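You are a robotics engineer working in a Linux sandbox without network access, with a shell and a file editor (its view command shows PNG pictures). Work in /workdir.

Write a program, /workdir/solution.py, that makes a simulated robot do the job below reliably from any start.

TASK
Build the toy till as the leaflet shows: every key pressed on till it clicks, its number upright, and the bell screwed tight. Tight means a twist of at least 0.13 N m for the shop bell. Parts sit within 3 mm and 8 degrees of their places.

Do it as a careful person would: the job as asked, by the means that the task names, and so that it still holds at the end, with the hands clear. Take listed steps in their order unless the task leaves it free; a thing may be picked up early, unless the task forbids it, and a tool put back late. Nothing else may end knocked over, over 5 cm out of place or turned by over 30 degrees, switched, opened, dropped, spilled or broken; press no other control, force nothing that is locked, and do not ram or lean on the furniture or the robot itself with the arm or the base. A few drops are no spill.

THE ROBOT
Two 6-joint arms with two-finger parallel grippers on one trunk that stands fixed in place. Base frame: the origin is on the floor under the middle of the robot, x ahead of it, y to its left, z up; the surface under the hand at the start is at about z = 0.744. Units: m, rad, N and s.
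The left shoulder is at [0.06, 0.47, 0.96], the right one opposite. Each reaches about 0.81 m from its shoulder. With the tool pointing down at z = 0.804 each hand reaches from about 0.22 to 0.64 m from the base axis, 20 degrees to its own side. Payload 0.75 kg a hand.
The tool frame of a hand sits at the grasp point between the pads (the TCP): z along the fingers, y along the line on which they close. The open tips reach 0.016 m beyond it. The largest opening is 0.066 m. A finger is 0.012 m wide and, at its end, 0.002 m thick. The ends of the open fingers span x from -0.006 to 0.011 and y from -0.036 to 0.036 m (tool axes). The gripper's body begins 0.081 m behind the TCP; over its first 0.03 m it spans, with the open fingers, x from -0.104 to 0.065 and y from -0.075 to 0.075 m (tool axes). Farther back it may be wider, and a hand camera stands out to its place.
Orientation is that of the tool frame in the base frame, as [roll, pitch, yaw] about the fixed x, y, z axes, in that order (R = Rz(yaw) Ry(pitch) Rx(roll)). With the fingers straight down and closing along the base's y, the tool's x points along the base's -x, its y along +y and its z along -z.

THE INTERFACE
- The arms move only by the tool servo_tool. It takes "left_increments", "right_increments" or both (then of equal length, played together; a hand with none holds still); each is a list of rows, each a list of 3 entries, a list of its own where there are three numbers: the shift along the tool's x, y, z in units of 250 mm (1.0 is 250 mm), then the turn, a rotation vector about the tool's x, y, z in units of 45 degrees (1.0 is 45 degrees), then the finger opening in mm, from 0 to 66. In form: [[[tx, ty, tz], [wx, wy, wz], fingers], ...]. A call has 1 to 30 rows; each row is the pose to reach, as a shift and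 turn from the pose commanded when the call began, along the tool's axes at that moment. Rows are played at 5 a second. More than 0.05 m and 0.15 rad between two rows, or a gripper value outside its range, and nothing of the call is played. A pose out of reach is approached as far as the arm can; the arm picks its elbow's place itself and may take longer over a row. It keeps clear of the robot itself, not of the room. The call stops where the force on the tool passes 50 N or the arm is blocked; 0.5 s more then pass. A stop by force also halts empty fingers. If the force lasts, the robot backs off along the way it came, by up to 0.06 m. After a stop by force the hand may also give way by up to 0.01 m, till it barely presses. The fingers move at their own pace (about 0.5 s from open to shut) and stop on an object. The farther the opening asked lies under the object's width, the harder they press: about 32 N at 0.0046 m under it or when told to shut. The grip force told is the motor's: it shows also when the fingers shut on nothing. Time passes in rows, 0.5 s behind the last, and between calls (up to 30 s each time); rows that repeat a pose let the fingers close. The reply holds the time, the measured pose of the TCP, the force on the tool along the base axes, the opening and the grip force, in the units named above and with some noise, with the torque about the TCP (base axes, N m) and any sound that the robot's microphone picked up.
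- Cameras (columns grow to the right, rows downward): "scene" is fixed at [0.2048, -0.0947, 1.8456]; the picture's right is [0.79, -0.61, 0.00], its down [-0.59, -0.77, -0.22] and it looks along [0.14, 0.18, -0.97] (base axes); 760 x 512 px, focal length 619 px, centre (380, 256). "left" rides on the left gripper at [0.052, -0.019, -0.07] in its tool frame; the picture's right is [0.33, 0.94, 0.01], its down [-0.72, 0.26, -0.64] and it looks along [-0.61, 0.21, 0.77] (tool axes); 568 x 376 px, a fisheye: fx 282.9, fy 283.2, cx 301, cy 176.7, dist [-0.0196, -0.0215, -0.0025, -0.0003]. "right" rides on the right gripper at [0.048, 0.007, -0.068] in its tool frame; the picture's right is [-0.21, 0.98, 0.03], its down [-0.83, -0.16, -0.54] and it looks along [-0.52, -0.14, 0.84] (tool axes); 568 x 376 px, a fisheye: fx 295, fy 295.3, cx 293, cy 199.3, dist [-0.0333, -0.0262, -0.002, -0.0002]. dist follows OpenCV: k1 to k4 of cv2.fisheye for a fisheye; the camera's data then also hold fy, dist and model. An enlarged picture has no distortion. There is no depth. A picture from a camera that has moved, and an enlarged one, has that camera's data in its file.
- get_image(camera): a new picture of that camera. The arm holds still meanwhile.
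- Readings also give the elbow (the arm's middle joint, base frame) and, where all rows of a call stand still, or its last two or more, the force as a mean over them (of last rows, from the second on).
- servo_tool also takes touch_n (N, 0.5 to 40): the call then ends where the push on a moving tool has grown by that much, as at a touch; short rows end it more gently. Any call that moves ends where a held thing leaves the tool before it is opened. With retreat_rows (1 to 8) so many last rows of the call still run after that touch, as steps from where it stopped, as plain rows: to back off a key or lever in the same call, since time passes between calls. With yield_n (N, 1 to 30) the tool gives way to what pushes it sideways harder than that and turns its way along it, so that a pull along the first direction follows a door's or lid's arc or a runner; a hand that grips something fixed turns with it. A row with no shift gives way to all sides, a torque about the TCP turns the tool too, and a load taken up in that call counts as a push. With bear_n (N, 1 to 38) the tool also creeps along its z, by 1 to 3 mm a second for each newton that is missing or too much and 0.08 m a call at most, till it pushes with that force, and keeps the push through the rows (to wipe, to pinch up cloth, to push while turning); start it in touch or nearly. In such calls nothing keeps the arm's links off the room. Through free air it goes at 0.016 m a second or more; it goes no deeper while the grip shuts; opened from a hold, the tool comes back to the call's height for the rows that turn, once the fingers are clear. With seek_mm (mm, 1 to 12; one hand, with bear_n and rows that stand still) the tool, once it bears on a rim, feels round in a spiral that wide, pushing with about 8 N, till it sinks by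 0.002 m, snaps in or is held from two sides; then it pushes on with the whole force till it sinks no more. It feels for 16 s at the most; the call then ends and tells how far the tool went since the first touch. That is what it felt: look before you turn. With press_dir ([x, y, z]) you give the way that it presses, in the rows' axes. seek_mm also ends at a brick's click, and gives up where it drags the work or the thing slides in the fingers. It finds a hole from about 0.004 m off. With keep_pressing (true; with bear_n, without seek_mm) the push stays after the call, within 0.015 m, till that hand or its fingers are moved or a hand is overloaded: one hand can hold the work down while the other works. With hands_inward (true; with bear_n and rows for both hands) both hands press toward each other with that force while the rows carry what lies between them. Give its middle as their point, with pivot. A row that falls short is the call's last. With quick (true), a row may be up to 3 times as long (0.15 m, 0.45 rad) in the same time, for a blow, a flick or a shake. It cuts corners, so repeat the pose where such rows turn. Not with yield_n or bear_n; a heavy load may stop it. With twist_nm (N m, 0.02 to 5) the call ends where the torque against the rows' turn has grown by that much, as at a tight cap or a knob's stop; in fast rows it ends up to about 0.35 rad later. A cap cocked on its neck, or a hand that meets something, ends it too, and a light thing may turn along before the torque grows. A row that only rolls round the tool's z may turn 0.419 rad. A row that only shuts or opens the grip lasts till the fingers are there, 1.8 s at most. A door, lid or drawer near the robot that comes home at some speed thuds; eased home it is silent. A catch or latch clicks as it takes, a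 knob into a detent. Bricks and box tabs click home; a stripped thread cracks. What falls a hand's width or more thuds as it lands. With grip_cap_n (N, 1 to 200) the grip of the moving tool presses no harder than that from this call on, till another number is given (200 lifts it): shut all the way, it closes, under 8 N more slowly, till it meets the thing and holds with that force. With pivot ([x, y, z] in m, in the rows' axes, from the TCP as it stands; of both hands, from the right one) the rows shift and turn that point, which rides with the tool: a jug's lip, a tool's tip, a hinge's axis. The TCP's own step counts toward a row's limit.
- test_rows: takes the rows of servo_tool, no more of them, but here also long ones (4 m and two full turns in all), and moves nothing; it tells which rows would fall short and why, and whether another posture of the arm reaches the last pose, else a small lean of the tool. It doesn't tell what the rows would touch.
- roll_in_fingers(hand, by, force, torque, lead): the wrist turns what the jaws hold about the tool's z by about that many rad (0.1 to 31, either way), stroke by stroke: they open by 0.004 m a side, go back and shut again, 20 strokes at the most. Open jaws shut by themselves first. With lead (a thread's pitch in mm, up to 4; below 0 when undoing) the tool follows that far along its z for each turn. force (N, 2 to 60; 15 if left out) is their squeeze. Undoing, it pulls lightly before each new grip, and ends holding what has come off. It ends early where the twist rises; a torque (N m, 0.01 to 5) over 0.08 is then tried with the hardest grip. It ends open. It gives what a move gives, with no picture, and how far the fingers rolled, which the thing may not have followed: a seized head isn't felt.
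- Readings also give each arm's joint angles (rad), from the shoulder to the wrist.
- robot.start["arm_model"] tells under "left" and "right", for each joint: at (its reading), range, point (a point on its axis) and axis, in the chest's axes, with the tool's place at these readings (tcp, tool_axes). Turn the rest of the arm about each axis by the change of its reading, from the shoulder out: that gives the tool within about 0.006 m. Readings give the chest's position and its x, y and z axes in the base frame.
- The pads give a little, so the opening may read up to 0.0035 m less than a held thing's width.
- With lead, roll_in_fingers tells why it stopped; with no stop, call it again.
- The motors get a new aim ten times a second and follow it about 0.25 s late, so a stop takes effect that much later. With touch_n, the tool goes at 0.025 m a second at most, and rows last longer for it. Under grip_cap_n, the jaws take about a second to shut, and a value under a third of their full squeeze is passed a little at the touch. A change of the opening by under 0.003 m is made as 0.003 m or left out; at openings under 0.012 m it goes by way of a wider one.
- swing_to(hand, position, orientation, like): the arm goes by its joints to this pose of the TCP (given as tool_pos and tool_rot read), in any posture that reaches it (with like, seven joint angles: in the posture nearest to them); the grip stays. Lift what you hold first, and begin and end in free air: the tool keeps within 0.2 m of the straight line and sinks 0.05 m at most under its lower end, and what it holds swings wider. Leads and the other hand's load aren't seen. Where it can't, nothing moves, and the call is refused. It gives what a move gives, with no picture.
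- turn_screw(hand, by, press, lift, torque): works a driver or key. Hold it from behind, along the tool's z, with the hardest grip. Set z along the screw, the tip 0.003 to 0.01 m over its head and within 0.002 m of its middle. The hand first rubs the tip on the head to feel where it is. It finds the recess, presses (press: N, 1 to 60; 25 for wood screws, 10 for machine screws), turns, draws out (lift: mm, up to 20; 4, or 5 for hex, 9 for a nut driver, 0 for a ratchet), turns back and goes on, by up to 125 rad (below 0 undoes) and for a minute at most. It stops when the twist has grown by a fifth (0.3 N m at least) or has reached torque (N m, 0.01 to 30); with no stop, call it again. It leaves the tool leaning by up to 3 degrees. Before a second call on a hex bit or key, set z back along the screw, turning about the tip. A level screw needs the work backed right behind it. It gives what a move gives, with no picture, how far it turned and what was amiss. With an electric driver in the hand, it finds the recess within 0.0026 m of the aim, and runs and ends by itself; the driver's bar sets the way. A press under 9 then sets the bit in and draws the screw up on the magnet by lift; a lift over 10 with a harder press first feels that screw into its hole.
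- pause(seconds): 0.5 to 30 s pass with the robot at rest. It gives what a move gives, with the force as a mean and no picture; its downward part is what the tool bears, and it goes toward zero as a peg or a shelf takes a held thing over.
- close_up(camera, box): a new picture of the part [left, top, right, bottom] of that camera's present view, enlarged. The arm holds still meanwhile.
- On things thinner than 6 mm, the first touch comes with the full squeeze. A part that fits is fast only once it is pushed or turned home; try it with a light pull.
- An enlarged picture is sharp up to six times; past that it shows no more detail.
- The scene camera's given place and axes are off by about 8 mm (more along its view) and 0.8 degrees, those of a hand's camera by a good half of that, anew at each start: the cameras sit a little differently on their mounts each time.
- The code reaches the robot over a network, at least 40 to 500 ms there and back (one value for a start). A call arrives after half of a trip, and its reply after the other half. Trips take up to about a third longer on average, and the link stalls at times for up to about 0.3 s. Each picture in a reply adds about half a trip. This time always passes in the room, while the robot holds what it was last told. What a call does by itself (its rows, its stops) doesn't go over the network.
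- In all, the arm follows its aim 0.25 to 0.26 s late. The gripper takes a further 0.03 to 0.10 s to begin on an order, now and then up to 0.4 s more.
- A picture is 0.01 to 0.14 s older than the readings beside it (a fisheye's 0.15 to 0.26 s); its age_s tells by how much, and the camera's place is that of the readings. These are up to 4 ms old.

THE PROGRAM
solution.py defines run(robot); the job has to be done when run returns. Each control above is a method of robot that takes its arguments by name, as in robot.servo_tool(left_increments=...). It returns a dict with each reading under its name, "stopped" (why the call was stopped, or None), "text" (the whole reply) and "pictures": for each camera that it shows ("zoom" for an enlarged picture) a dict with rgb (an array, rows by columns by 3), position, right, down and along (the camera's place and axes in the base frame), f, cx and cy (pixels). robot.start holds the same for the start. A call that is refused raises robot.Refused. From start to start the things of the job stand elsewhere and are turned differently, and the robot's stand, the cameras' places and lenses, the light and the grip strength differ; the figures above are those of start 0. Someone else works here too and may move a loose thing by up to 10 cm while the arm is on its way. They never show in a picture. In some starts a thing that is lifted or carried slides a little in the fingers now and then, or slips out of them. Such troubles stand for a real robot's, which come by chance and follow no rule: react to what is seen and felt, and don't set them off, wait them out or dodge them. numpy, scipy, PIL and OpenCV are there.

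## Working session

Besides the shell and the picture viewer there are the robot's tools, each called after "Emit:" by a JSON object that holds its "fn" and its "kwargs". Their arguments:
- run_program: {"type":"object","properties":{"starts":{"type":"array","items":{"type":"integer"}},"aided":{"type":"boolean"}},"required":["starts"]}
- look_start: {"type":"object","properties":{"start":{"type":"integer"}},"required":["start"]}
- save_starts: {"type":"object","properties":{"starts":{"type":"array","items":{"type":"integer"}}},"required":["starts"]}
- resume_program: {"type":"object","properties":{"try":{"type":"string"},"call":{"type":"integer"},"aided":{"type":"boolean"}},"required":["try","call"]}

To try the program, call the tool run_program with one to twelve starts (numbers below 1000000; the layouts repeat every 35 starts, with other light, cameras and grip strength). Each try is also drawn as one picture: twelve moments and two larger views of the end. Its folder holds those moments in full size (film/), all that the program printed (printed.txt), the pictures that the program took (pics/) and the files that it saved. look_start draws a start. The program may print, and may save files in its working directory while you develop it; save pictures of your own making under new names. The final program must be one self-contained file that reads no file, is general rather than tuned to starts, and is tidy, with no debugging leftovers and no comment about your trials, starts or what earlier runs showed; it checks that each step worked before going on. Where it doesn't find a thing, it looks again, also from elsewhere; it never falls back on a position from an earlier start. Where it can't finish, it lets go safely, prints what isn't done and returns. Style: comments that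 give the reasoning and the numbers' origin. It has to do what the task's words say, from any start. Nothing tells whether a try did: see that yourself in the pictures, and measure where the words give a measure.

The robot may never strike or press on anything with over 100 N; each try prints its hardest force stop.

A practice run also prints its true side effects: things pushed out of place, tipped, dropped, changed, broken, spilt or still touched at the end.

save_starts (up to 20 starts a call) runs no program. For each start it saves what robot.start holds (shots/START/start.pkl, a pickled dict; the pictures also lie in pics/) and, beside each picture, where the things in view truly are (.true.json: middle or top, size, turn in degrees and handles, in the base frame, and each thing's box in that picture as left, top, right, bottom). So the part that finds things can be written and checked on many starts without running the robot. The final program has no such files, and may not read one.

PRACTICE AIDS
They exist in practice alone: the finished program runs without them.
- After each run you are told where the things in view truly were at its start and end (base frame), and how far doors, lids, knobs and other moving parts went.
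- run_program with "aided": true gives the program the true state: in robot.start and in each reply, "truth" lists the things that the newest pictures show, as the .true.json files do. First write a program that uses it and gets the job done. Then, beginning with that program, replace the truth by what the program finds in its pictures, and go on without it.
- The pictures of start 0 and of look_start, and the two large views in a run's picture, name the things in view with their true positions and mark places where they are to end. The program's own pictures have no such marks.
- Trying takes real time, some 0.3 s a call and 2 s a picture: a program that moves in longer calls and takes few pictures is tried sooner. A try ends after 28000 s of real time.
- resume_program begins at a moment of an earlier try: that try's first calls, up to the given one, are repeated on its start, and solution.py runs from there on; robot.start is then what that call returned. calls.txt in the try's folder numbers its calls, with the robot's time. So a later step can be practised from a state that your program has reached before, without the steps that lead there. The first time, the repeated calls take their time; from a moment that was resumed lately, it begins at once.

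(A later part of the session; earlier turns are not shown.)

```bash
cd /workdir && cat src/d_kin.py && cat dev/t_plan.py && cat dev/build.sh
```

```text
# ---------------------------------------------------------------- kinematics and calibration

MOVING = [0, 1, 3, 4, 5, 6]          # the third of the seven joint readings is a fixed dummy
AXIS = [2, 1, 1, 2, 1, 2]            # each joint's axis in its own link's frame
# Well inside the joints' ranges, and clear of the straight wrist, where the posture may flip.
LOW = np.array([-2.0, -1.2, 0.25, -1.9, 0.25, -2.9])
HIGH = np.array([2.0, 1.235, 2.75, 1.9, 2.10, 2.9])


class Chain:
    """One arm's kinematics, from the robot's own model, with the errors found by calibration."""

    def __init__(self, start, hand):
        model = start["arm_model"][hand]
        shoulder, elbow, wrist = (np.array(model["point"][i]) for i in (1, 3, 5))
        self.shoulder = shoulder + start["chest position"]
        self.sign = np.where(np.array(AXIS) == 2, np.sign(model["axis"][0][2]), 1)
        self.upper, self.fore, self.hand = norm(elbow - shoulder), norm(wrist - elbow), norm(model["tcp"] - wrist)
        self.crank = np.arctan2(np.cross(model["axis"][1], [0, 0, 1]) @ (elbow - shoulder), (elbow - shoulder)[2]) - model["at"][1]
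        self.lens = {k: v for k, v in start["pictures"][hand].items() if k != "rgb"}
        self.frame_size = start["pictures"][hand]["rgb"].shape[1::-1]
        self.told_mount = self.mount = inv(told_pose(start, hand)) @ told_camera(self.lens)
        self.offsets = np.zeros(6)

    def links(self, q):
        steps = [self.shoulder, (0, 0, 0), self.upper * np.array([np.sin(self.crank), 0, np.cos(self.crank)]),
                 (0, 0, self.fore), (0, 0, 0), (0, 0, self.hand)]
        joints = [pose(p, turn(np.eye(3)[axis] * a)) for p, axis, a in zip(steps, AXIS, q)]
        return list(itertools.accumulate(joints, np.matmul))

    def fk(self, q):
        return self.links(q)[-1]

    def jacobian(self, q, point=None):
        links = self.links(q)
        axes = np.array([T[:3, axis] for T, axis in zip(links, AXIS)])
        places = np.array([T[:3, 3] for T in links])
        return np.vstack([np.cross(axes, (places[-1] if point is None else point) - places).T, axes.T])

    def ik_many(self, poses, spare=0.0):
        """Elbow-up joint angles for an array of tool poses, and which of them are within reach."""
        w = poses[:, :3, 3] - self.hand * poses[:, :3, 2] - self.shoulder
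        a, b, d = self.upper, self.fore, norm(w)
        q0 = np.arctan2(w[:, 1], w[:, 0])
        q1 = (np.arctan2(norm(w[:, :2]), w[:, 2]) - self.crank
              - np.arccos(np.clip((a * a + d * d - b * b) / (2 * a * d), -1, 1)))
        q2 = np.pi + self.crank - np.arccos(np.clip((a * a + b * b - d * d) / (2 * a * b), -1, 1))
        # The rows of the tool's rotation, taken back through the waist's turn and the forearm's pitch.
        c0, s0, c, s = (f(angle)[:, None] for angle in (q0, q1 + q2) for f in (np.cos, np.sin))
        x, y, z = poses[:, :3, :3].transpose(1, 0, 2)
        x, y = c0 * x + s0 * y, c0 * y - s0 * x
        x, z = c * x - s * z, s * x + c * z
        q = np.c_[q0, q1, q2, np.arctan2(y[:, 2], x[:, 2]), np.arccos(np.clip(z[:, 2], -1, 1)), np.arctan2(z[:, 1], -z[:, 0])]
        return q, (d < a + b - 6 * MM - spare) & np.all((q > LOW + 5 * spare) & (q < HIGH - 5 * spare), 1)

    def ik(self, T, spare=0.0):
        q, ok = self.ik_many(T[None], spare)
        return q[0] if ok[0] else None


def told_pose(reply, hand):
    return pose(reply[hand + "_tool_pos"], Rotation.from_euler("xyz", reply[hand + "_tool_rot"]).as_matrix())


def told_camera(data):
    return pose(data["position"], Rotation.from_matrix(np.c_[data["right"], data["down"], data["along"]]).as_matrix())


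def calibrate(chains, sightings, finger_views, till):
    """Finds the joint offsets, the cameras' mounts, the kit's scale and the till's pose.

    sightings: (hand, joint readings, Fit of the till at scale 1); finger_views: hand -> Fit of the tool.
    """
    def whitener(fit, shift, angle):
        covariance = np.linalg.inv(fit.information + np.eye(6)) + np.diag([shift ** 2] * 3 + [angle ** 2] * 3)
        return np.linalg.inv(np.linalg.cholesky(covariance))

    # Play in the gears adds about 0.6 mm and 2.5 mrad that no constant offset explains.
    seen = [(hand, q, fit.T, whitener(fit, 0.6 * MM, 0.0025)) for hand, q, fit in sightings]
    fingers = [(hand, fit.T, whitener(fit, 0.2 * MM, 0.004)) for hand, fit in finger_views.items()]
    spread = np.r_[np.tile([0.05] * 6 + [0.006] * 3 + [0.007] * 3, 2), 0.1, 0.1, 0.015, 0.3, 0.06]

    def unpack(x):
        arms = {hand: (x[12 * k:12 * k + 6], nudge(chains[hand].told_mount, x[12 * k + 6:12 * k + 12]))
                for k, hand in enumerate(HANDS)}
        return arms, nudge(till, np.r_[x[24:27], 0, 0, x[27]]), 1 + x[28]

    def misses(x):
        arms, T, scale = unpack(x)
        out = [x / spread]
        for hand, q, view, white in seen:
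            camera = chains[hand].fk(q + arms[hand][0]) @ arms[hand][1]
            out.append(white @ step_to(T, camera @ pose(view[:3, 3] * scale, view[:3, :3])))
        out += [white @ step_to(np.eye(4), arms[hand][1] @ view) for hand, view, white in fingers]
        return np.concatenate(out)

    x = np.zeros(len(spread))
    for _ in range(4):
        r = misses(x)
        J = np.array([(misses(x + d) - r) / 1e-6 for d in np.eye(len(x)) * 1e-6]).T
        x -= np.linalg.lstsq(J, r)[0]
    arms, T, scale = unpack(x)
    for hand in HANDS:
        chains[hand].offsets, chains[hand].mount = arms[hand]
    return T, scale, np.sqrt(np.mean(misses(x) ** 2))
exec(open('/workdir/dev/common.py').read())
for run in sorted(glob.glob('/workdir/runs/02[79]_*')):
    r=run.split('/')[-1]
    c=cell_at(r)
    t0=time.time(); arm,k=c.till_move(*c.sites()); P=[p for p in c.pieces if p.pose is not None]; msg=[]
    for p in sorted(filter(c.in_the_way,P),key=lambda p:-p.pose[1,3]):
        try: p.pose=c.plan(p,True)[3]; msg.append(p.name)
        except Trouble as e: msg.append('!'+p.name)
    msg.append('| left'); msg+=[p.name for p in P if c.in_the_way(p)]; msg.append('|')
    passed = np.maximum(c.heights([c.till]), c.clutter)[stamp(np.zeros(GRID, np.uint8), c.swept(), 1) > 0]; msg.append('%.0f|'%(1e3*(passed.max()-c.table)))
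    c.put(c.till,c.site); c.route=[c.site]
    for p in P:
        try:
            for i in range(5):
                a,w,tool,stop=c.plan(p)
                if stop is None: break
                p.pose=stop
            if i: msg.append(f'{p.name}+{i}')
        except Trouble as e: msg.append('!'+p.name)
        p.pose=c.seat_of(p)
        if p.name=='drawer': c.poke(p,(0,-82,12),[p.pose,c.till.pose@p.place])
        p.pose=c.till.pose@p.place; p.on=c.till
    print(r[-2:],'%.1fs'%(time.time()-t0),*msg)
#!/bin/bash
# usage: dev/build.sh [experiment.py]  -> solution.py with the dev harness
cd /workdir; cat src/[a-z]_*.py $1 dev/devtail.py > solution.py; python3 -c "import solution"
```

```bash
cd /workdir && cat src/h_plan.py
```

```text
# ---------------------------------------------------------------- planning grasps and places

LEEWAY = 5 * MM                                      # between each open finger and the part
REGRASP = 2.5                                        # the cost of setting a part down and taking it anew
DRAWN = 64 * MM                                      # the drawer stands out this far when the hand lets go of it
THREAD = 5 * MM                                      # the bell stands this high before it is screwed
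STOPOVERS = [(0.27, 0)] + [(x, side * y) for side in (1, -1) for x, y in ((0.27, 0.13), (0.38, 0.16), (0.36, 0.32), (0.42, 0.5))]


def askew(tools):
    """Each tool pose turned and leant about its fingertips; the closing fingers then bring the part into line."""
    tips = tools[:, :3, 3] + tools[:, :3, :3] @ FINGERTIP
    for yaw, lean in itertools.product((0, -20 * DEG, 20 * DEG), np.array([0, -3, 3, -12, 12, -22, 22]) * DEG):
        leant = tools.copy()
        leant[:, :3, :3] = Rz(yaw) @ Rotation.from_rotvec(np.cross(Z, tools[:, :3, 1]) * lean).as_matrix() @ tools[:, :3, :3]
        leant[:, :3, 3] = tips - leant[:, :3, :3] @ FINGERTIP + Z * abs(lean) * 0.015
        yield leant, 15 * yaw ** 2 + 25 * lean ** 2


class Planner(Cell):
    """Chooses hands, grasps and places by their costs. Hands always come and go straight up and down."""

    def __init__(self, robot):
        super().__init__(robot)
        self.site, self.route = None, []             # where the till is built, and its poses on the way there

    def obstacles(self, part, price=np.inf):
        """Maps of heights, each with what it costs to dip into it: known things, their nearness, and the clutter."""
        known = self.heights([part])
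        clutter = self.clutter.copy()
        if part.pose is not None:                    # right beside a part, the views can't tell how high things are
            stamp(clutter, part.pose[:3, 3] + circle(part.radius + 0.02, 0), self.table)
        return [(cv2.dilate(known, disc(2 * MM)), price), (cv2.dilate(known, disc(6 * MM)), 0.4), (clutter, 4.0)]

    def crowding(self, arm, tools, openings, obstacles):
        """The cost of what the hand would touch, or nearly, at each of these poses."""
        cost = np.zeros(len(tools))
        for opening in np.unique(openings):
            some, hull = openings == opening, arm.hull(min(opening, OPEN))
            clouds = np.float32(hull @ tools[some, :3, :3].transpose(0, 2, 1) + tools[some, None, :3, 3])
            low, cells = clouds[..., 2] - np.interp(hull[:, 2], [-0.03, 0.01], [4 * MM, -MM]), cells_of(clouds)
            cost[some] = sum(np.where(np.any(low < heights[cells], 1), price, 0) for heights, price in obstacles)
        return cost

    def holds(self, arm, part, poses, obstacles, seating=False, grasps=None, loosely=False):
        """The cost of each grasp, and the tool's pose for it, with the part at each of these poses (all the same way up)."""
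        spare = -MM if grasps else MM if loosely else 6 * MM            # a plan leaves room for the part to sit a little otherwise
        grasps, widths = grasps or (part.grasps, part.widths)
        local = (part.twins[:, None] @ grasps).reshape(-1, 4, 4)
        up = poses[0, 2, :3] @ local[:, :3, :3]
        tilt = np.arccos(np.clip(-up[:, 2], -1, 1))
        # The bell is turned by the wrist, so there the tool must be upright. Elsewhere a tilt only makes aiming harder.
        usable = np.flatnonzero((tilt < (3 if seating and part.name == "bell" else 55) * DEG) & (np.abs(up[:, 1]) < 0.3))
        if seating and part.name == "drawer":        # the camera must face the till, and see it between fingers that are far apart
            usable = usable[(local[usable, 1, 0] < -0.5) & (widths[usable % len(grasps)] == widths.max())]
        which = usable % len(grasps)
        bias = (tilt[usable] / ((24 if seating else 45) * DEG)) ** 2 + 20 * up[usable, 1] ** 2
        plain = (poses[:, None] @ local[usable]).reshape(-1, 4, 4)
        slot = (np.arange(len(poses))[:, None] * len(grasps) + which).ravel()
        openings = np.tile(widths[which], len(poses)) + LEEWAY * (1 if seating else 4 if loosely else 2)
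        best, best_tools = np.full(len(poses) * len(grasps), np.inf), np.zeros((len(poses) * len(grasps), 4, 4))
        for tools, extra in askew(plain) if loosely and len(plain) else [(plain, 0)]:
            cost = arm.strain(tools, spare) * (1 + seating) + np.tile(bias, len(poses)) + extra
            ok = np.flatnonzero(np.isfinite(cost))
            cost[ok] += self.crowding(arm, tools[ok], openings[ok], obstacles)
            if seating:                              # the camera sees more of the till when it looks inward
                cost += 0.4 + 3 * np.sum(tools[:, :2, 0] * (tools[:, :2, 3] - self.till.pose[:2, 3]), 1)
            better = np.flatnonzero(cost < best[slot])
            better = better[np.argsort(-cost[better])]
            best[slot[better]], best_tools[slot[better]] = cost[better], tools[better]
        return best.reshape(len(poses), -1), best_tools.reshape(len(poses), -1, 4, 4)

    def seat_of(self, part):
        """Where the hand has to bring a part: its place, but for the drawer and the bell, which have a way to go from there."""
        return self.till.pose @ shifted(part.place, {"drawer": -Y * DRAWN, "bell": Z * THREAD}.get(part.name, 0) * self.scale)

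    def footprint(self, site, margin=0.0):
        """The corners of what the till needs of the table; till the drawer is in, with room for it and a finger in front."""
        front = -100 if self.parts["drawer"].on else -225
        return apply(site, ring(220 * self.scale + 2 * margin / MM, (82 - front) * self.scale + 2 * margin / MM, 0, 0,
                                0, (82 + front) / 2 * self.scale) * MM)

    def swept(self):
        """Points round the ground that the till passes over on the way to its site, with 1 cm to spare."""
        return np.vstack([apply(T, self.till.points * 1.1) for T in self.route])

    def free_spots(self, part):
        """Places with room for the part and the fingers round it, one near each of some handy points."""
        free = stamp(np.uint8(self.floor & (self.heights([part]) < self.table + MM)), self.swept(), 0)
        room = cv2.distanceTransform(stamp(free, self.footprint(self.site), 0), cv2.DIST_L2, 5)[::4, ::4] * CELL
        room -= norm(part.points[:, :2]).max()
        places = CORNER + np.argwhere(room > 0.015) * 4 * CELL
        merit = np.minimum(room[room > 0.015], 0.045)
        return np.unique([places[np.argmax(merit - 0.3 * norm(places - near))] for near in STOPOVERS if len(places)], axis=0)

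    def lying(self, part, R):
        """Poses on the free spots, in each of twelve yaws, of the part turned by R."""
        return np.array([pose([*spot, self.table - (part.points @ R[2]).min()], Rz(yaw) @ R)
                         for spot in self.free_spots(part) for yaw in np.arange(12) * 30 * DEG])

    def stopovers(self, part, obstacles):
        """Poses on free table, upright and, for a part that isn't, on its sides too; and each arm's holds on them."""
        ways = [] if part.name in SLOTS else [np.eye(3)]
        if abs(part.pose[2, 1]) > 0.5 if part.name in SLOTS else part.pose[2, 2] < 0.9:
            ways += [(rest @ S)[:3, :3] for rest, _ in part.rests[1:] for S in part.lookalikes]
        ways = [ways[k] for k in np.unique(np.round([R[2] for R in ways], 3) + 0.0, axis=0, return_index=True)[1]]
        groups = [poses for poses in (self.lying(part, R) for R in ways) if len(poses)]
        costs = [np.vstack([np.zeros((0, len(part.grasps)))] + [self.holds(arm, part, poses, obstacles)[0] for poses in groups])
                 for arm in self.arms.values()]
        return [T for poses in groups for T in poses], np.array(costs)

    def picks(self, part, obstacles):
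        """For each arm and grasp, the cost of taking the part from where it lies, and the tool's pose."""
        for loosely in (False, True):
            costs, tools = zip(*[self.holds(arm, part, part.pose[None], obstacles, loosely=loosely) for arm in self.arms.values()])
            if np.isfinite(costs).any():
                break
        return np.vstack(costs), np.vstack(tools)

    def movable(self, part):
        """Whether a part can be got out of the way. A coin is better left in its rack."""
        return part.name not in SLOTS and np.isfinite(self.picks(part, self.obstacles(part))[0]).any()

    def plan(self, part, park=False):
        """The first leg of the part's cheapest way to its seat: arm, grip's width, tool's pose, and the stopover if any."""
        arms, obstacles = list(self.arms.values()), self.obstacles(part)
        if park:
            onward = np.array([self.holds(arm, part, (self.site @ part.place)[None], [])[0][0] for arm in arms]).clip(0, 20)
            direct = np.full_like(onward, np.inf)
        else:
            onward = direct = np.array([self.holds(arm, part, self.seat_of(part)[None], obstacles, True)[0][0] for arm in arms])
        (pick, tools), stopover = self.picks(part, obstacles), None
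        if np.min(pick + direct) > pick.min() + onward.min() + REGRASP:
            poses, costs = self.stopovers(part, obstacles)
            for _ in range(4 * bool(poses)):         # each round allows one more stopover on the way
                via = costs + np.min(costs + onward[:, None], (0, 2))[:, None] + REGRASP
                onward = np.minimum(direct, via.min(1))
                k, grasp = np.unravel_index(np.argmin(pick + onward), pick.shape)
                stopover = poses[via[k, :, grasp].argmin()] if onward[k, grasp] < direct[k, grasp] else None
                if park:
                    break
        total = pick + (direct if stopover is None else onward)
        k, grasp = np.unravel_index(total.argmin(), pick.shape)
        note("plan", part.name, arms[k].hand, pick[k, grasp], total.min(), tools[k, grasp], stopover)
        if np.isinf(total.min()):
            raise Trouble(f"no hand can take the {part} from where it lies")
        return arms[k], part.widths[grasp], tools[k, grasp], stopover

    def sites(self):
        """Places for building the till, best first: on free table, and with every seat in reach of an upright hand."""
        poses = np.array([pose([x, y, self.table], Rz(yaw)) for x in np.arange(0.30, 0.53, 0.02)
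                          for y in np.arange(-0.2, 0.21, 0.02) for yaw in np.arange(24) * 15 * DEG])
        shoulders = np.array([arm.chain.shoulder[:2] for arm in self.arms.values()])[:, None]
        low, high = (f(self.footprint(np.eye(4), 0.012), 0) for f in (np.min, np.max))
        ground = np.array(list(itertools.product(*np.linspace(low[:2], high[:2], 20).T, [0], [1])))
        cells = cells_of(ground @ poses.transpose(0, 2, 1))
        # The till itself must stand on the table; the drawer in front of it had better be over the table too.
        blocked = np.maximum(self.heights([self.till, *self.pieces]), self.clutter) > self.table + MM
        cost = np.sum(2.0 * blocked[cells] + ~self.floor[cells] * np.where(ground[:, 1] > -0.09, 1, 0.05), 1)
        for part in self.pieces:
            hand_at = part.place[:, 3] - [0, 0.17 * (part.name == "drawer"), 0, 0]
            # An upright tool reaches 0.59 m from the shoulder, a tilted one 0.7 m.
            costs = (np.maximum(norm((poses @ hand_at)[:, :2] - shoulders) - 0.54, 0) / 0.07) ** 2
            costs += (np.maximum(0.27 - (poses @ hand_at)[:, 0], 0) / 0.03) ** 2              # near the robot's own plate
            if part.name in ("bell", "drawer"):
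                costs *= 30 if part.name == "bell" else 3
            if part.pose is not None:
                away = norm(part.pose[:2, 3] - shoulders)
                costs += (away > max(0.66, away.min())) * (30 if part.name in SLOTS else 2 * REGRASP)
                at = np.einsum("nji,nj->ni", poses[:, :2, :2], part.pose[:2, 3] - poses[:, :2, 3])
                in_the_way = norm(at - at.clip(low[:2], high[:2])) < part.radius
                cost += in_the_way * (100 if not self.movable(part) else 0.8 if part.name in STEMS else 1.6)
            cost += costs.min(0)
        cost += 0.3 * np.abs(wrap(np.arctan2(poses[:, 1, 0], poses[:, 0, 0]) - yaw_of(self.till.pose)))
        note("site", poses[cost.argmin()], cost.min())
        best = np.argsort(cost)[:150]
        return poses[best], cost[best]
```

```bash
cd /workdir && cat src/e_arm.py
```

```text
# ---------------------------------------------------------------- moving an arm

OPEN = 66 * MM
REST = np.array([0, -0.35, 1.95, 0, 1.35, 0])        # folded up over its own side, clear of the other arm
STIFFNESS = np.array([43, 265, 227, 78, 37, 20])     # of the joints, in N m per rad
DOWN = np.diag([-1.0, 1, -1])        # fingers down, camera on the robot's side


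class Arm:
    """Drives one arm in joint space. q is where the motors are; adding the offsets gives the true angles."""

    def __init__(self, robot, hand):
        self.robot, self.hand, self.chain = robot, hand, Chain(robot.start, hand)
        self.heard, self.other = "", None            # the sounds of its calls; the other arm
        self.read(robot.start)
        self.aim, self.aim_known, self.opening = self.q.copy(), False, OPEN
        self.part = self.held = None                 # what it holds, and that part's pose in the tool's frame
        self.span, self.origin = 0.0, None           # the fingers' gap when they took it, and where it lay
        self.load = 0.0                              # the weight borne, in N
        # A joint rests short of its aim by sag * lever + friction * direction + drift (rad); all are learnt on the way.
        self.habit = np.array([[0, 5, 0], [42, 12, 0], [38, 6.5, 0], [0, 2.7, 0], [0, 2.2, 0], [0, 3.5, 0]]) * 1e-3
        self.doubt = np.array([np.diag([s, f, 0]) for s, f in zip([0, 12, 12, 10, 10, 0], [2, 4, 3, 1.5, 1.5, 2])]) ** 2 * 1e-6

    def read(self, reply):
        self.reply = reply
        self.q = self.chain.ik_many(told_pose(reply, self.hand)[None])[0][0]
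        self.gap = reply[self.hand + "_finger_gap"]
        self.heard += "".join(line for line in reply["text"].splitlines() if line.startswith("heard"))
        return reply

    @property
    def angles(self):
        return self.q + self.chain.offsets

    @property
    def tool(self):
        return self.chain.fk(self.angles)

    @property
    def holding(self):
        return self.part is not None and self.gap > self.span / 2

    def hull(self, opening):
        """Points on the fingers, the gripper and its camera, in the tool's frame."""
        finger = FINGER_POINTS + [0, opening / 2, 0]
        return np.vstack([finger, finger * [1, -1, 1], GRIPPER_POINTS, CAMERA_POINTS + self.chain.mount[:3, 3]])

    def near(self, T):
        """Joint angles for the pose; where it is out of reach, for one drawn back toward the rest pose."""
        step = step_to(T, self.chain.fk(np.r_[self.chain.ik_many(T[None])[0][0, 0], REST[1:]])) * [1, 1, 1, 0, 0, 0]
        angles, ok = self.chain.ik_many(np.array([nudge(T, step * s) for s in np.linspace(0, 0.5, 26)]), -4 * MM)
        return angles[ok.argmax()].clip(LOW - 0.02, HIGH + 0.02)

    def strain(self, poses, spare):
        """How ill each tool pose suits the arm: 0 is easy; infinite where it, or 4 cm over it, is out of reach."""
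        q, ok = self.chain.ik_many(poses, spare)
        above = poses.copy()
        above[:, 2, 3] += 0.04
        ok &= self.chain.ik_many(above, spare - 2 * MM)[1]
        straightness = (0.48 / np.maximum(q[:, 2] - self.chain.crank, 0.1)) ** 4          # a stretched arm aims badly
        return np.where(ok, np.sum(((2 * q - LOW - HIGH) / (HIGH - LOW)) ** 6, 1) * 0.5 + 0.02 * q[:, 5] ** 2 + straightness, np.inf)

    def levers(self, q):
        """How fast the arm's weight, taken to sit in the wrist, rises with each joint (m per rad)."""
        return self.chain.jacobian(q, apply(self.chain.fk(q), [0, 0, -0.13]))[2]

    def lead(self, q, direction):
        lead = self.habit[:, 0] * self.levers(q) + self.habit[:, 1] * direction + self.habit[:, 2]
        return lead + self.load * self.chain.jacobian(q)[2] / STIFFNESS if self.load else lead

    def beyond(self, force):
        """How far past their angles the soft joints must be aimed for the fingertips to press with this force."""
        return self.chain.jacobian(self.angles, apply(self.tool, FINGERTIP))[:3].T @ force / STIFFNESS

    def learn(self, direction):
        """One step of a Kalman filter for each joint that has moved freely in a known direction."""
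        features = np.c_[self.levers(self.q), direction, np.ones(6)]
        fading = np.array([1, 1, 0.85])
        for j in np.flatnonzero(np.abs(direction) > 0.99):
            self.habit[j] *= fading
            self.doubt[j] = self.doubt[j] * np.outer(fading, fading) + np.diag([0.0003, 0.0002, 0.0016]) ** 2
            gain = self.doubt[j] @ features[j]
            gain /= features[j] @ gain + 0.003 ** 2
            self.habit[j] += gain * np.clip(self.aim[j] - self.q[j] - self.habit[j] @ features[j], -0.012, 0.012)
            self.doubt[j] -= np.outer(gain, features[j] @ self.doubt[j])

    def rows(self, aims):
        back = inv(self.chain.fk(self.aim))
        steps = [back @ self.chain.fk(aim) for aim in aims]
        return [[list(D[:3, 3] / 0.25), list(turn_of(D) / (45 * DEG)), float(self.opening / MM)] for D in steps]

    def play(self, aims, **options):
        """Sends joint aims as rows, in calls that turn less than half a turn. Tells why it stopped, if it did."""
        first = step_to(self.chain.fk(self.aim), self.chain.fk(aims[0]))
        split = max(norm(first[:3]) / 0.045, norm(first[3:]) / 0.14) / (3 if options.get("quick") else 1)
        aims = [*np.linspace(self.aim, aims[0], 2 + int(split))[1:], *aims[1:]]
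        while aims:
            turned = np.cumsum(np.abs(np.diff([self.aim] + aims[:30], axis=0)).sum(1))
            count = max(1, np.searchsorted(turned, 3.0))
            part, aims = aims[:count], aims[count:]
            reply = self.read(self.robot.servo_tool(**{self.hand + "_increments": self.rows(part)}, **options))
            self.aim = np.array(part[-1])
            self.aim_known &= "out of reach" not in reply["text"]
            if reply["stopped"]:
                self.lose_aim()
                return reply["stopped"]
        return None

    def lose_aim(self):
        """After a stop the robot has changed both arms' aims by itself; the next swing sets one anew."""
        for arm in (self, self.other):
            arm.aim, arm.aim_known = arm.q + arm.lead(arm.q, 0), False

    def check(self, stopped):
        if stopped:
            raise Trouble(f"the {self.hand} arm was stopped: {stopped}")

    def swing(self, angles):
        q = angles - self.chain.offsets
        aim = q + self.lead(q, np.clip((q - self.q) / 0.005, -1, 1))
        T = self.chain.fk(aim)
        try:
            reply = self.read(self.robot.swing_to(
                hand=self.hand, position=list(T[:3, 3]), like=list(np.insert(aim * self.chain.sign, 2, 0)),
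                orientation=list(Rotation.from_matrix(T[:3, :3]).as_euler("xyz"))))
        except self.robot.Refused:
            self.check(self.follow([[angles]], 0.1))
            return
        self.aim, self.aim_known = aim, True
        if reply["stopped"]:
            self.lose_aim()

    def paced(self, qs, speed):
        """Motor angles, row by row, along a path: at up to speed m/s, easing in and out, and resting at its end."""
        tools = [self.chain.fk(q) for q in qs]
        steps = np.array([step_to(A, B) for A, B in zip(tools, tools[1:])])
        turned = np.maximum(norm(steps[:, 3:]), np.abs(np.diff(qs, axis=0)).max(1))
        way = np.r_[0, np.cumsum(np.maximum(norm(steps[:, :3]), 0.18 * turned) + 1e-9)]
        count = int(np.ceil(way[-1] / (0.2 * speed))) + 2
        pace = np.minimum(1, np.minimum(np.arange(1, count + 1) / 2, (np.arange(count, 0, -1) - 0.5) / 3))
        marks = way[-1] * np.r_[np.cumsum(pace) / pace.sum(), 1]
        return np.array([np.interp(marks, way, column) for column in qs.T]).T

    def follow(self, legs, speed=0.3, learn=True, push=None, **options):
        """Goes along legs, each a list of true joint angles, leading sag and friction.

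        With push, a force in N, the fingertips then press with that force for a moment and ease off again.
        """
        aims, first, last, direction = [], self.q, self.q, np.zeros(6)
        for leg in legs:
            first, qs = last, np.vstack([last, leg - self.chain.offsets])
            if leg is legs[-1] or np.ptp(qs, axis=0).max() > 0.005:
                for q in self.paced(qs, speed):
                    direction, last = np.clip(direction + (q - last) / 0.002, -1, 1), q
                    aims.append(q + self.lead(q, direction))
        if push is not None:
            aims += [aims[-1] + self.beyond(push) * share for share in (0.35, 0.7, 1, 1, 0.4, 0, 0)]
        stopped = self.play(aims, quick=speed > 0.1, **options)
        if learn and push is None and not stopped and self.aim_known and not self.load:
            self.learn(direction * (np.abs(last - first) > 0.015))
        return stopped

    def line(self, T, speed=0.1, **options):
        """Takes the tool straight to the true pose T."""
        step = step_to(self.tool, T)
        shares = np.linspace(0, 1, 2 + int(norm(step[:3]) / 0.01))[1:]
        angles, ok = self.chain.ik_many(np.array([nudge(self.tool, step * s) for s in shares]), -4 * MM)
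        if not ok.all():
            raise Trouble(f"the {self.hand} hand can't reach that far")
        return self.follow([angles], speed, **options)

    def rise(self, by, speed=0.08):
        """Draws the tool straight up, as far as the arm's reach allows."""
        self.check(self.follow([[self.near(raised(self.tool, dz)) for dz in np.linspace(0, by, 6)[1:]]], speed))

    def trim(self, T):
        """One small move of those joints that are off the true pose T; the others rest in the middle of their friction."""
        miss = self.chain.ik_many(T[None])[0][0] - self.angles
        effect = np.abs(miss) * np.maximum(norm(self.chain.jacobian(self.q)[:3].T), 0.05)
        direction = np.sign(miss) * (effect > 0.4 * MM)
        aim = self.q + miss * np.abs(direction) + self.lead(self.q, direction)
        self.check(self.play([self.aim + (aim - self.aim) * s for s in (0.65, 1, 1)]))
        self.learn(direction)

    def grip(self, opening, rows=1, **options):
        self.opening = float(np.clip(opening, 0, OPEN))
        return self.play([self.aim] * rows, **options)

    def fingers(self):
        """The fingers as bodies in the camera's frame."""
        return [(FINGERS[side], inv(self.chain.mount) @ pose([0, side * self.gap / 2, 0])) for side in (1, -1)]

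    def look(self, points):
        """An enlarged picture that holds these points of the room, as far as the camera sees them."""
        lens, size = self.chain.lens, np.array(self.chain.frame_size)
        seen = apply(inv(self.tool @ self.chain.mount), points)
        angle = np.minimum(np.arctan2(norm(seen[:, :2]), seen[:, 2]), 52 * DEG)
        bent = angle * (1 + angle[:, None] ** [2, 4, 6, 8] @ lens["dist"])
        px = unit(seen[:, :2] + 1e-9) * bent[:, None] * lens["f"] + [lens["cx"], lens["cy"]]
        low, high = np.clip(px.min(0), 0, size - 60), np.clip(px.max(0), 60, size)
        box = [int(v) for v in (*low, *np.maximum(high, low + 60))]
        data = self.robot.close_up(camera=self.hand, box=box)["pictures"]["zoom"]
        self.q = self.chain.ik_many((told_camera(data) @ inv(self.chain.told_mount))[None])[0][0]
        return Picture(data, self.tool @ self.chain.mount, self.fingers())

    def look_at(self, point, radius):
        camera = self.tool @ self.chain.mount
        across = np.linalg.svd([point - camera[:3, 3]])[2][1:]
        return self.look(point + circle(radius, 0, count=12)[:, :2] @ across)
```

```bash
cd /workdir && sed -i 's/HIGH = np.array(\[2.0, 1.235,/HIGH = np.array([2.0, 1.212,/; s/LOW = np.array(\[-2.0, -1.2, 0.25, -1.9, 0.25,/LOW = np.array([-2.0, -1.2, 0.25, -1.9, 0.2,/' src/d_kin.py && dev/build.sh && OMP_NUM_THREADS=1 python3 dev/t_plan.py 2>&1 | grep -v "^plan\|^site" | tail -20
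```

```text
60 1.8s 3 1 2 0 5 4 8 9 | left | -0|
61 2.4s 3 6 total 7 1 0 8 roll | left | 0| bell+1 9+1
62 2.4s 9 8 5 4 0 7 roll bell | left | 0| 2+1
63 2.3s 0 total 8 5 2 7 6 3 bell roll | left | 70|
64 2.7s total 5 drawer 3 4 0 9 7 roll 2 | left | 0| bell+1
65 1.8s 5 2 7 3 total roll | left | 55| 4+1 6+1 1+1
66 1.7s 7 2 9 1 3 | left | -0| drawer+1 total+1
67 1.7s total 2 5 9 0 1 post | left | 160|
36 1.8s total 1 9 2 roll bell post | left | 0|
60 1.6s 3 1 2 0 5 4 8 9 | left | 0|
61 2.1s 3 6 total 7 1 0 8 roll | left | 0| bell+1 9+1
63 2.2s 0 total 8 5 2 7 6 3 bell roll | left | 70|
64 2.4s total 5 drawer 3 4 0 9 7 roll 2 | left | -0| bell+1
65 1.7s 5 2 7 3 total roll | left | 55| 6+1 1+1
66 1.6s 7 2 9 1 3 | left | -0| drawer+1 total+1
67 1.4s total 2 5 0 1 post | left | 160|
```

```bash
cd /workdir && cat src/i_hand.py
```

```text
# ---------------------------------------------------------------- taking and setting down

HOVER = 0.05                                         # over a grasp; the post's top is 36 mm over the fingertips
WEIGHTS = {"till": 5.0, "drawer": 1.5}               # N, by the arm's sag under them; the other parts weigh next to nothing


class Handler(Planner):
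    """Takes parts up and sets them down, looking before and after."""

    def see_again(self, arm, part):
        """Looks whether a part still lies as it did, within a few mm, and notes how it lies now."""
        was, rack = part.pose, self.parts["rack"]
        if part.on is rack:
            pic = arm.look(apply(rack.pose, rack.points * [1.2, 1.8, 3]))
            others = self.hiding(pic, [rack] + [coin for coin in self.pieces if coin.on is rack])
            T, share = settle_lying(pic, rack, rack.pose, others, 8 * MM)
            if share > 0.6:
                self.put(rack, T)
            score, T = next(((s, P) for coin, s, P in coins_in_rack(pic, self.parts, T, others) if coin is part), (0, None))
        else:
            pic = arm.look_at(apply(was, part.middle), part.radius + 0.02)
            others = self.hiding(pic, [part])
            score, T = judge(pic, part, *settle_lying(pic, part, was, others, 8 * MM), others, True)
        note("see_again", part.name, score, T if T is None else step_to(was, T) * 1e3)
        if score == 0:
            self.find(part, was[:3, 3])
            return False
        part.pose = T
        return np.all(np.abs(step_to(was, T)) < [6 * MM] * 3 + [0.15] * 3)

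    def check_on(self, part):
        arm = self.nearest_arm(part.pose[:3, 3])
        if self.view_from(arm, part.pose[:3, 3], 0.24):
            self.see_again(arm, part)

    def built(self):
        """The solids of the till and of the parts on it, in the till's frame."""
        return self.till.solids + [solid.moved(inv(self.till.pose) @ part.pose, part.name in STEMS)
                                   for part in self.pieces if part.on is self.till for solid in part.solids]

    def see_till(self, arm, reach=8 * MM):
        """Measures the till from where the hand is."""
        till = self.till
        pic = arm.look(apply(till.pose, TILL[0].points * self.scale * 1.15))
        others = self.hiding(pic, [till] + [part for part in self.pieces if part.on is till]) + self.in_hand(arm)
        T, share = settle(pic, self.built(), till.pose, others, reach)
        if share < 0.75:
            T, share = max((T, share), settle(pic, self.built(), till.pose, others, 0.025), key=lambda f: f[1])
        note("see_till", share, step_to(till.pose, T) * 1e3)
        if share < 0.6:
            raise Trouble("the till is not seen where it was")
        self.put(till, T)

    def find_till_again(self):
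        """Looks for the till from above, wherever about its last place it may now stand."""
        till = self.till
        for spin, arm in itertools.product((0, 60 * DEG), sorted(self.arms.values(), key=lambda a: a.hand != self.busy)):
            if self.view_from(arm, till.pose[:3, 3], 0.38, spin):
                pic = arm.look_at(till.pose[:3, 3], 0.27)
                T, share = settle(pic, self.built(), till.pose, pic.fingers, 0.012)
                if share < 0.8:
                    fit = find_till(pic, self.table, self.built())
                    if fit.share > share:
                        T, share = settle(pic, self.built(), levelled(pic.pose @ fit.T, self.table), pic.fingers, 8 * MM)
                note("find_till_again", share, T)
                if share > 0.7:
                    return self.put(till, T)
        raise Trouble("the till is not to be seen")

    @staticmethod
    def in_hand(arm):
        return [(arm.part.solids, inv(arm.chain.mount) @ arm.held)] if arm.part else []

    def see_held(self, arm):
        """Measures how the part sits in the fingers. Between the pads it can only slide and swivel.

        An outline tells a swivel poorly, so one is believed only where it fits much better than none.
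        """
        part = arm.part
        if not arm.holding:
            raise Trouble(f"the {part} has slipped out of the fingers")
        if part.name == "bell":                      # it mirrors the fingers, and shows no outline between them
            return
        pic = arm.look(apply(arm.tool @ arm.held, part.middle + (part.points - part.middle) * (1 + 0.012 / part.radius)))

        def fitted(swivel, play, reach):
            held = pose(FINGERTIP - Ry(swivel) @ FINGERTIP, Ry(swivel)) @ arm.held
            prior = belief([4 * MM, 0.7 * MM, 2 * MM, 0.005, play, 0.02], held)
            rough = fit_shape(pic, part.solids, inv(arm.chain.mount) @ held, prior, reach, pic.fingers, reach / 14)
            return fit_shape(pic, part.solids, rough.T, prior, MM, pic.fingers, 0.2 * MM)

        best = fitted(0, 0.003, 4 * MM)
        if best.share < 0.8:
            rival = max([fitted(0, 0.003, 0.012)] + [fitted(a, 0.12, 9 * MM) for a in (0, -0.25, 0.25, -0.5, 0.5)], key=lambda f: round(f.share, 1))
            best = rival if rival.share > max(best.share + 0.12, 0.7) else best
        note("see_held", part.name, best.share, arm.gap * 1e3, best.share and step_to(np.eye(4), arm.chain.mount @ best.T @ inv(arm.held)) * 1e3)
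        if best.share > 0.55:
            arm.held = arm.chain.mount @ best.T

    def steer(self, arm, T, within, way=Z, tries=3):
        """Trims the tool till the fingertips are near where T has them, and tells how near; along way, a third counts.

        Each order lands about 1 mm off at random, so this is a matter of trying again.
        """
        for k in range(tries + 1):
            miss = apply(T, FINGERTIP) - apply(arm.tool, FINGERTIP)
            off = norm(miss - 2 / 3 * (miss @ way) * way)
            if off < within or k == tries:
                note("steer", k, miss * 1e3)
                return off
            arm.trim(T)

    def take(self, arm, part, width, tool):
        """From the hover over a part: down, with the fingers as wide as its neighbours allow, and grip."""
        ways = width + 2 * LEEWAY * np.array([2.4, 2, 1.5, 1])
        free = self.crowding(arm, np.array([tool] * 3), ways[:3] + 4 * MM, self.obstacles(part)[:1]) == 0
        arm.grip(ways[np.argmax([*free, True])])
        arm.check(arm.line(raised(tool, 0.5 * MM), 0.08))
        if self.steer(arm, tool, 2 * MM, tool[:3, 1]) > 6 * MM:
            raise Trouble(f"the fingers don't get down beside the {part}")
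        arm.check(arm.grip(0, 2))
        note("grip", part.name, arm.gap * 1e3, width * 1e3, arm.reply[arm.hand + "_grip_force"])
        if abs(arm.gap - width) > min(4.5 * MM, 0.7 * width):
            raise Trouble(f"the fingers shut to {arm.gap / MM:.1f} mm on the {part}")
        grasps = (part.twins[:, None] @ part.grasps).reshape(-1, 4, 4)
        found = inv(part.pose) @ arm.tool
        grasp = grasps[np.argmin(np.sum((grasps - found) ** 2 * [1, 1, 1, 1e3], (1, 2)))]
        arm.part, arm.held = part, inv(nudge(grasp, step_to(grasp, found) * [1, 0, 1, 0, 1, 0]))
        arm.span, arm.origin, arm.load = arm.gap, part.pose, WEIGHTS.get(part.name, 0.0)
        part.pose = part.on = None

    def let_go(self, arm, T, leeway=LEEWAY):
        """Opens the fingers a little, with the part at rest at pose T, and draws the hand up.

        A light part can cling to a pad. Shutting the fingers over it tells; then it is pressed down and let go again.
        """
        part, tool, arm.load = arm.part, arm.tool, 0.0
        for _ in range(3):
            arm.grip(arm.span + 2 * leeway + MM, 2)
            part.pose, arm.part = T, None
            arm.rise(HOVER, 0.1)
            arm.grip(0)
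            if arm.gap < 2 * MM:
                return arm.check(arm.grip(OPEN))
            part.pose, arm.part = None, part
            arm.check(arm.line(raised(tool, -2 * MM), 0.04, learn=False))
        part.on = None
        raise Trouble(f"the {part} clings to the fingers")

    def tool_for(self, arm, T, seating=False):
        """The tool's pose that has the held part at pose T, or at a twin of it."""
        cost, tools = self.holds(arm, arm.part, T[None], self.obstacles(arm.part, 10.0), seating,
                                 (inv(arm.held)[None], np.array([arm.gap])))
        if np.isinf(cost[0, 0]):
            raise Trouble(f"the {arm.part} has turned in the fingers")
        return tools[0, 0]

    def set_down(self, arm, T):
        self.travel(arm, raised(self.tool_for(arm, T), 0.03))
        self.see_held(arm)
        arm.load = 0.0                               # the table is to bear it
        arm.check(arm.line(self.tool_for(arm, T), 0.05, learn=False))
        self.let_go(arm, T)

    def put_aside(self, arm):
        """Lays the held part on free table: upright if the hand can, else as it hangs in the fingers; or back where it lay."""
        part, grasp = arm.part, (inv(arm.held)[None], np.array([arm.gap]))
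        obstacles = self.obstacles(part, 10.0)
        for R in (part.rests[0][0][:3, :3], (arm.tool @ arm.held)[:3, :3]):
            poses = self.lying(part, R)
            cost = self.holds(arm, part, poses, obstacles, grasps=grasp)[0][:, 0] if len(poses) else [np.inf]
            if np.isfinite(np.min(cost)):
                return self.set_down(arm, poses[np.argmin(cost)])
        self.set_down(arm, arm.origin)

    def fetch(self, part, park=False):
        """Gets the part into a hand that can seat it; or, to park it, onto free table."""
        for _ in range(8):
            arm, width, tool, stopover = self.plan(part, park)
            grasp, arm.opening = inv(part.pose) @ tool, OPEN
            self.travel(arm, raised(tool, HOVER))
            if self.see_again(arm, part):
                self.take(arm, part, width, part.pose @ grasp)
                arm.rise(0.045)
                self.see_held(arm)
                if stopover is None:
                    return arm
                self.set_down(arm, stopover)
                if park:
                    return arm
        raise Trouble(f"the {part} could not be taken")

    def in_the_way(self, part):
        """Whether a part lies on the till's site; or on its way there, unless it can't be moved and the till must go over it."""
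        corners, points = self.footprint(np.eye(4), 0.01), apply(part.pose, part.points)
        corners[:, 1] = corners[:, 1].clip(-0.1 if part.name == "drawer" else -1)
        return overlap(apply(self.site, corners), points) or overlap(self.swept(), points) and self.movable(part)

    def clear_site(self):
        """Parks what lies on the till's site; then makes sure that nothing near it has been moved onto it meanwhile."""
        for _ in range(3):
            for part in sorted(filter(self.in_the_way, self.pieces), key=lambda p: -p.pose[1, 3]):
                self.fetch(part, park=True)
            for part in sorted(self.pieces, key=lambda p: p.pose[1, 3]):
                if overlap(self.footprint(self.site, 0.1), apply(part.pose, part.points)):
                    self.check_on(part)
            if not any(map(self.in_the_way, self.pieces)):
                return
        raise Trouble("the till's site can't be cleared")

    def till_move(self, sites, costs):
        """Settles on one of these sites and on the route there. Gives the arm that carries the till, and its grasp's number."""
        till, obstacles, arms, totals = self.till, self.obstacles(self.till), list(self.arms.values()), []
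        tips = till.grasps[:, :3, 3] + till.grasps[:, :3, :3] @ FINGERTIP
        off_centre = 60 * norm(tips[:, :2] * (1 - np.abs(till.grasps[:, :2, 1])))       # its weight would swivel it between the pads
        for arm in arms:
            cost, tools = self.holds(arm, till, np.array([till.pose, *sites]), obstacles)
            # A stretched arm barely lifts the till. Leaning the tool brings the wrist, 0.2 m behind it, nearer the shoulder.
            cost += (np.maximum(norm(tools[..., :2, 3] - 0.2 * tools[..., :2, 2] - arm.chain.shoulder[:2]) - 0.48, 0) / 0.04) ** 2
            totals.append(cost[0] + cost[1:] + off_centre + np.reshape(costs, (-1, 1)))
        for index in np.argsort(totals, None)[:np.isfinite(totals).sum()]:
            a, site, k = np.unravel_index(index, np.shape(totals))
            shift, angle = (sites[site] - till.pose)[:3, 3], yaw_of(sites[site] @ inv(till.pose))
            route = [pose(till.pose[:3, 3] + s * shift, Rz(s * s * angle) @ till.pose[:3, :3]) for s in np.linspace(0, 1, 13)]
            angles, ok = arms[a].chain.ik_many(np.array([raised(T @ till.grasps[k], 0.04) for T in route]), -4 * MM)
            if ok.all() and np.abs(np.diff(angles, axis=0)).max() < 0.7:
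                note("till_move", totals[a][site, k], arms[a].hand, till.grasps[k], sites[site])
                self.site, self.route = sites[site], route
                return arms[a], k
        self.site = None
        raise Trouble("no hand can carry the till")

    def bring_till(self):
        """Clears a site that both hands reach, and carries the till there by a key's stem."""
        till = self.till
        if self.site is None:
            self.till_move(*self.sites())
        self.clear_site()
        checkpoint(self, "parked")
        arm, k = self.till_move([self.site], 0)
        grasp, arm.opening = till.grasps[k], OPEN
        self.travel(arm, raised(till.pose @ grasp, HOVER))
        self.see_till(arm)
        passed = np.maximum(self.heights([till]), self.clutter)[stamp(np.zeros(GRID, np.uint8), self.swept(), 1) > 0]
        lift = np.clip(passed.max() - self.table + 0.025, 0.04, 0.085)
        way = [arm.near(raised(T @ grasp, lift)) for T in self.route]
        self.take(arm, till, till.widths[k], till.pose @ grasp)
        # So loaded, the joints' friction alone can read as enough force for a stop; then the way is taken up again.
        for _ in range(4):
            if not arm.follow([way[:1], way], 0.05) or not arm.holding:
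                break
            way = way[np.argmin(norm(way - arm.angles)):]
        arm.load = 0.0
        if not arm.holding or norm((arm.tool - self.site @ grasp)[:2, 3]) > 0.03:
            raise Trouble("the till could not be carried to its site")
        arm.check(arm.line(self.site @ grasp, 0.04, learn=False))
        self.let_go(arm, self.site)
        self.see_till(arm, 0.02)
        if np.any(np.abs(step_to(self.site, till.pose)) > [0.015] * 3 + [0.15] * 3):
            raise Trouble("the till has not come to its site")
        self.site, self.route = till.pose, [till.pose]

    def recover(self):
        """After a trouble: empties the hands, draws them up, and finds out anew where the things near them are."""
        spot = self.arms[self.busy].tool[:3, 3]
        for arm in sorted(self.arms.values(), key=lambda a: a.hand != self.busy):
            if arm.part is self.till:
                T, arm.load = levelled(arm.tool @ arm.held, self.table), 0.0
                if arm.holding:
                    arm.follow([[arm.near(T @ inv(arm.held))]], 0.04, False)
                self.let_go(arm, T)
            elif arm.holding:
                self.withdraw(arm)
                self.see_held(arm)
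                self.put_aside(arm)
            elif arm.hand == self.busy:
                arm.part, arm.load = None, 0.0
                arm.grip(max(arm.opening, arm.gap + LEEWAY))
                arm.rise(HOVER * (arm.tool[2, 3] < self.table + 0.2))
        self.find_till_again()
        for part in self.pieces:
            if part.pose is None:
                self.find(part, spot)
            elif part.on is None and norm((part.pose[:3, 3] - spot)[:2]) < part.radius + 0.07:
                self.check_on(part)

    def withdraw(self, arm):
        """Draws the held part out of its seat, if it is in it."""
        x, y, z = (inv(self.seat_of(arm.part)) @ arm.tool @ arm.held)[:3, 3]
        if arm.part.name == "drawer" and abs(x) < 0.02 and y > -0.07 and z < 0.01:
            arm.check(arm.line(shifted(arm.tool, (-0.075 - y) * self.till.pose[:3, 1]), 0.04, learn=False))
        arm.rise(0.03)
```

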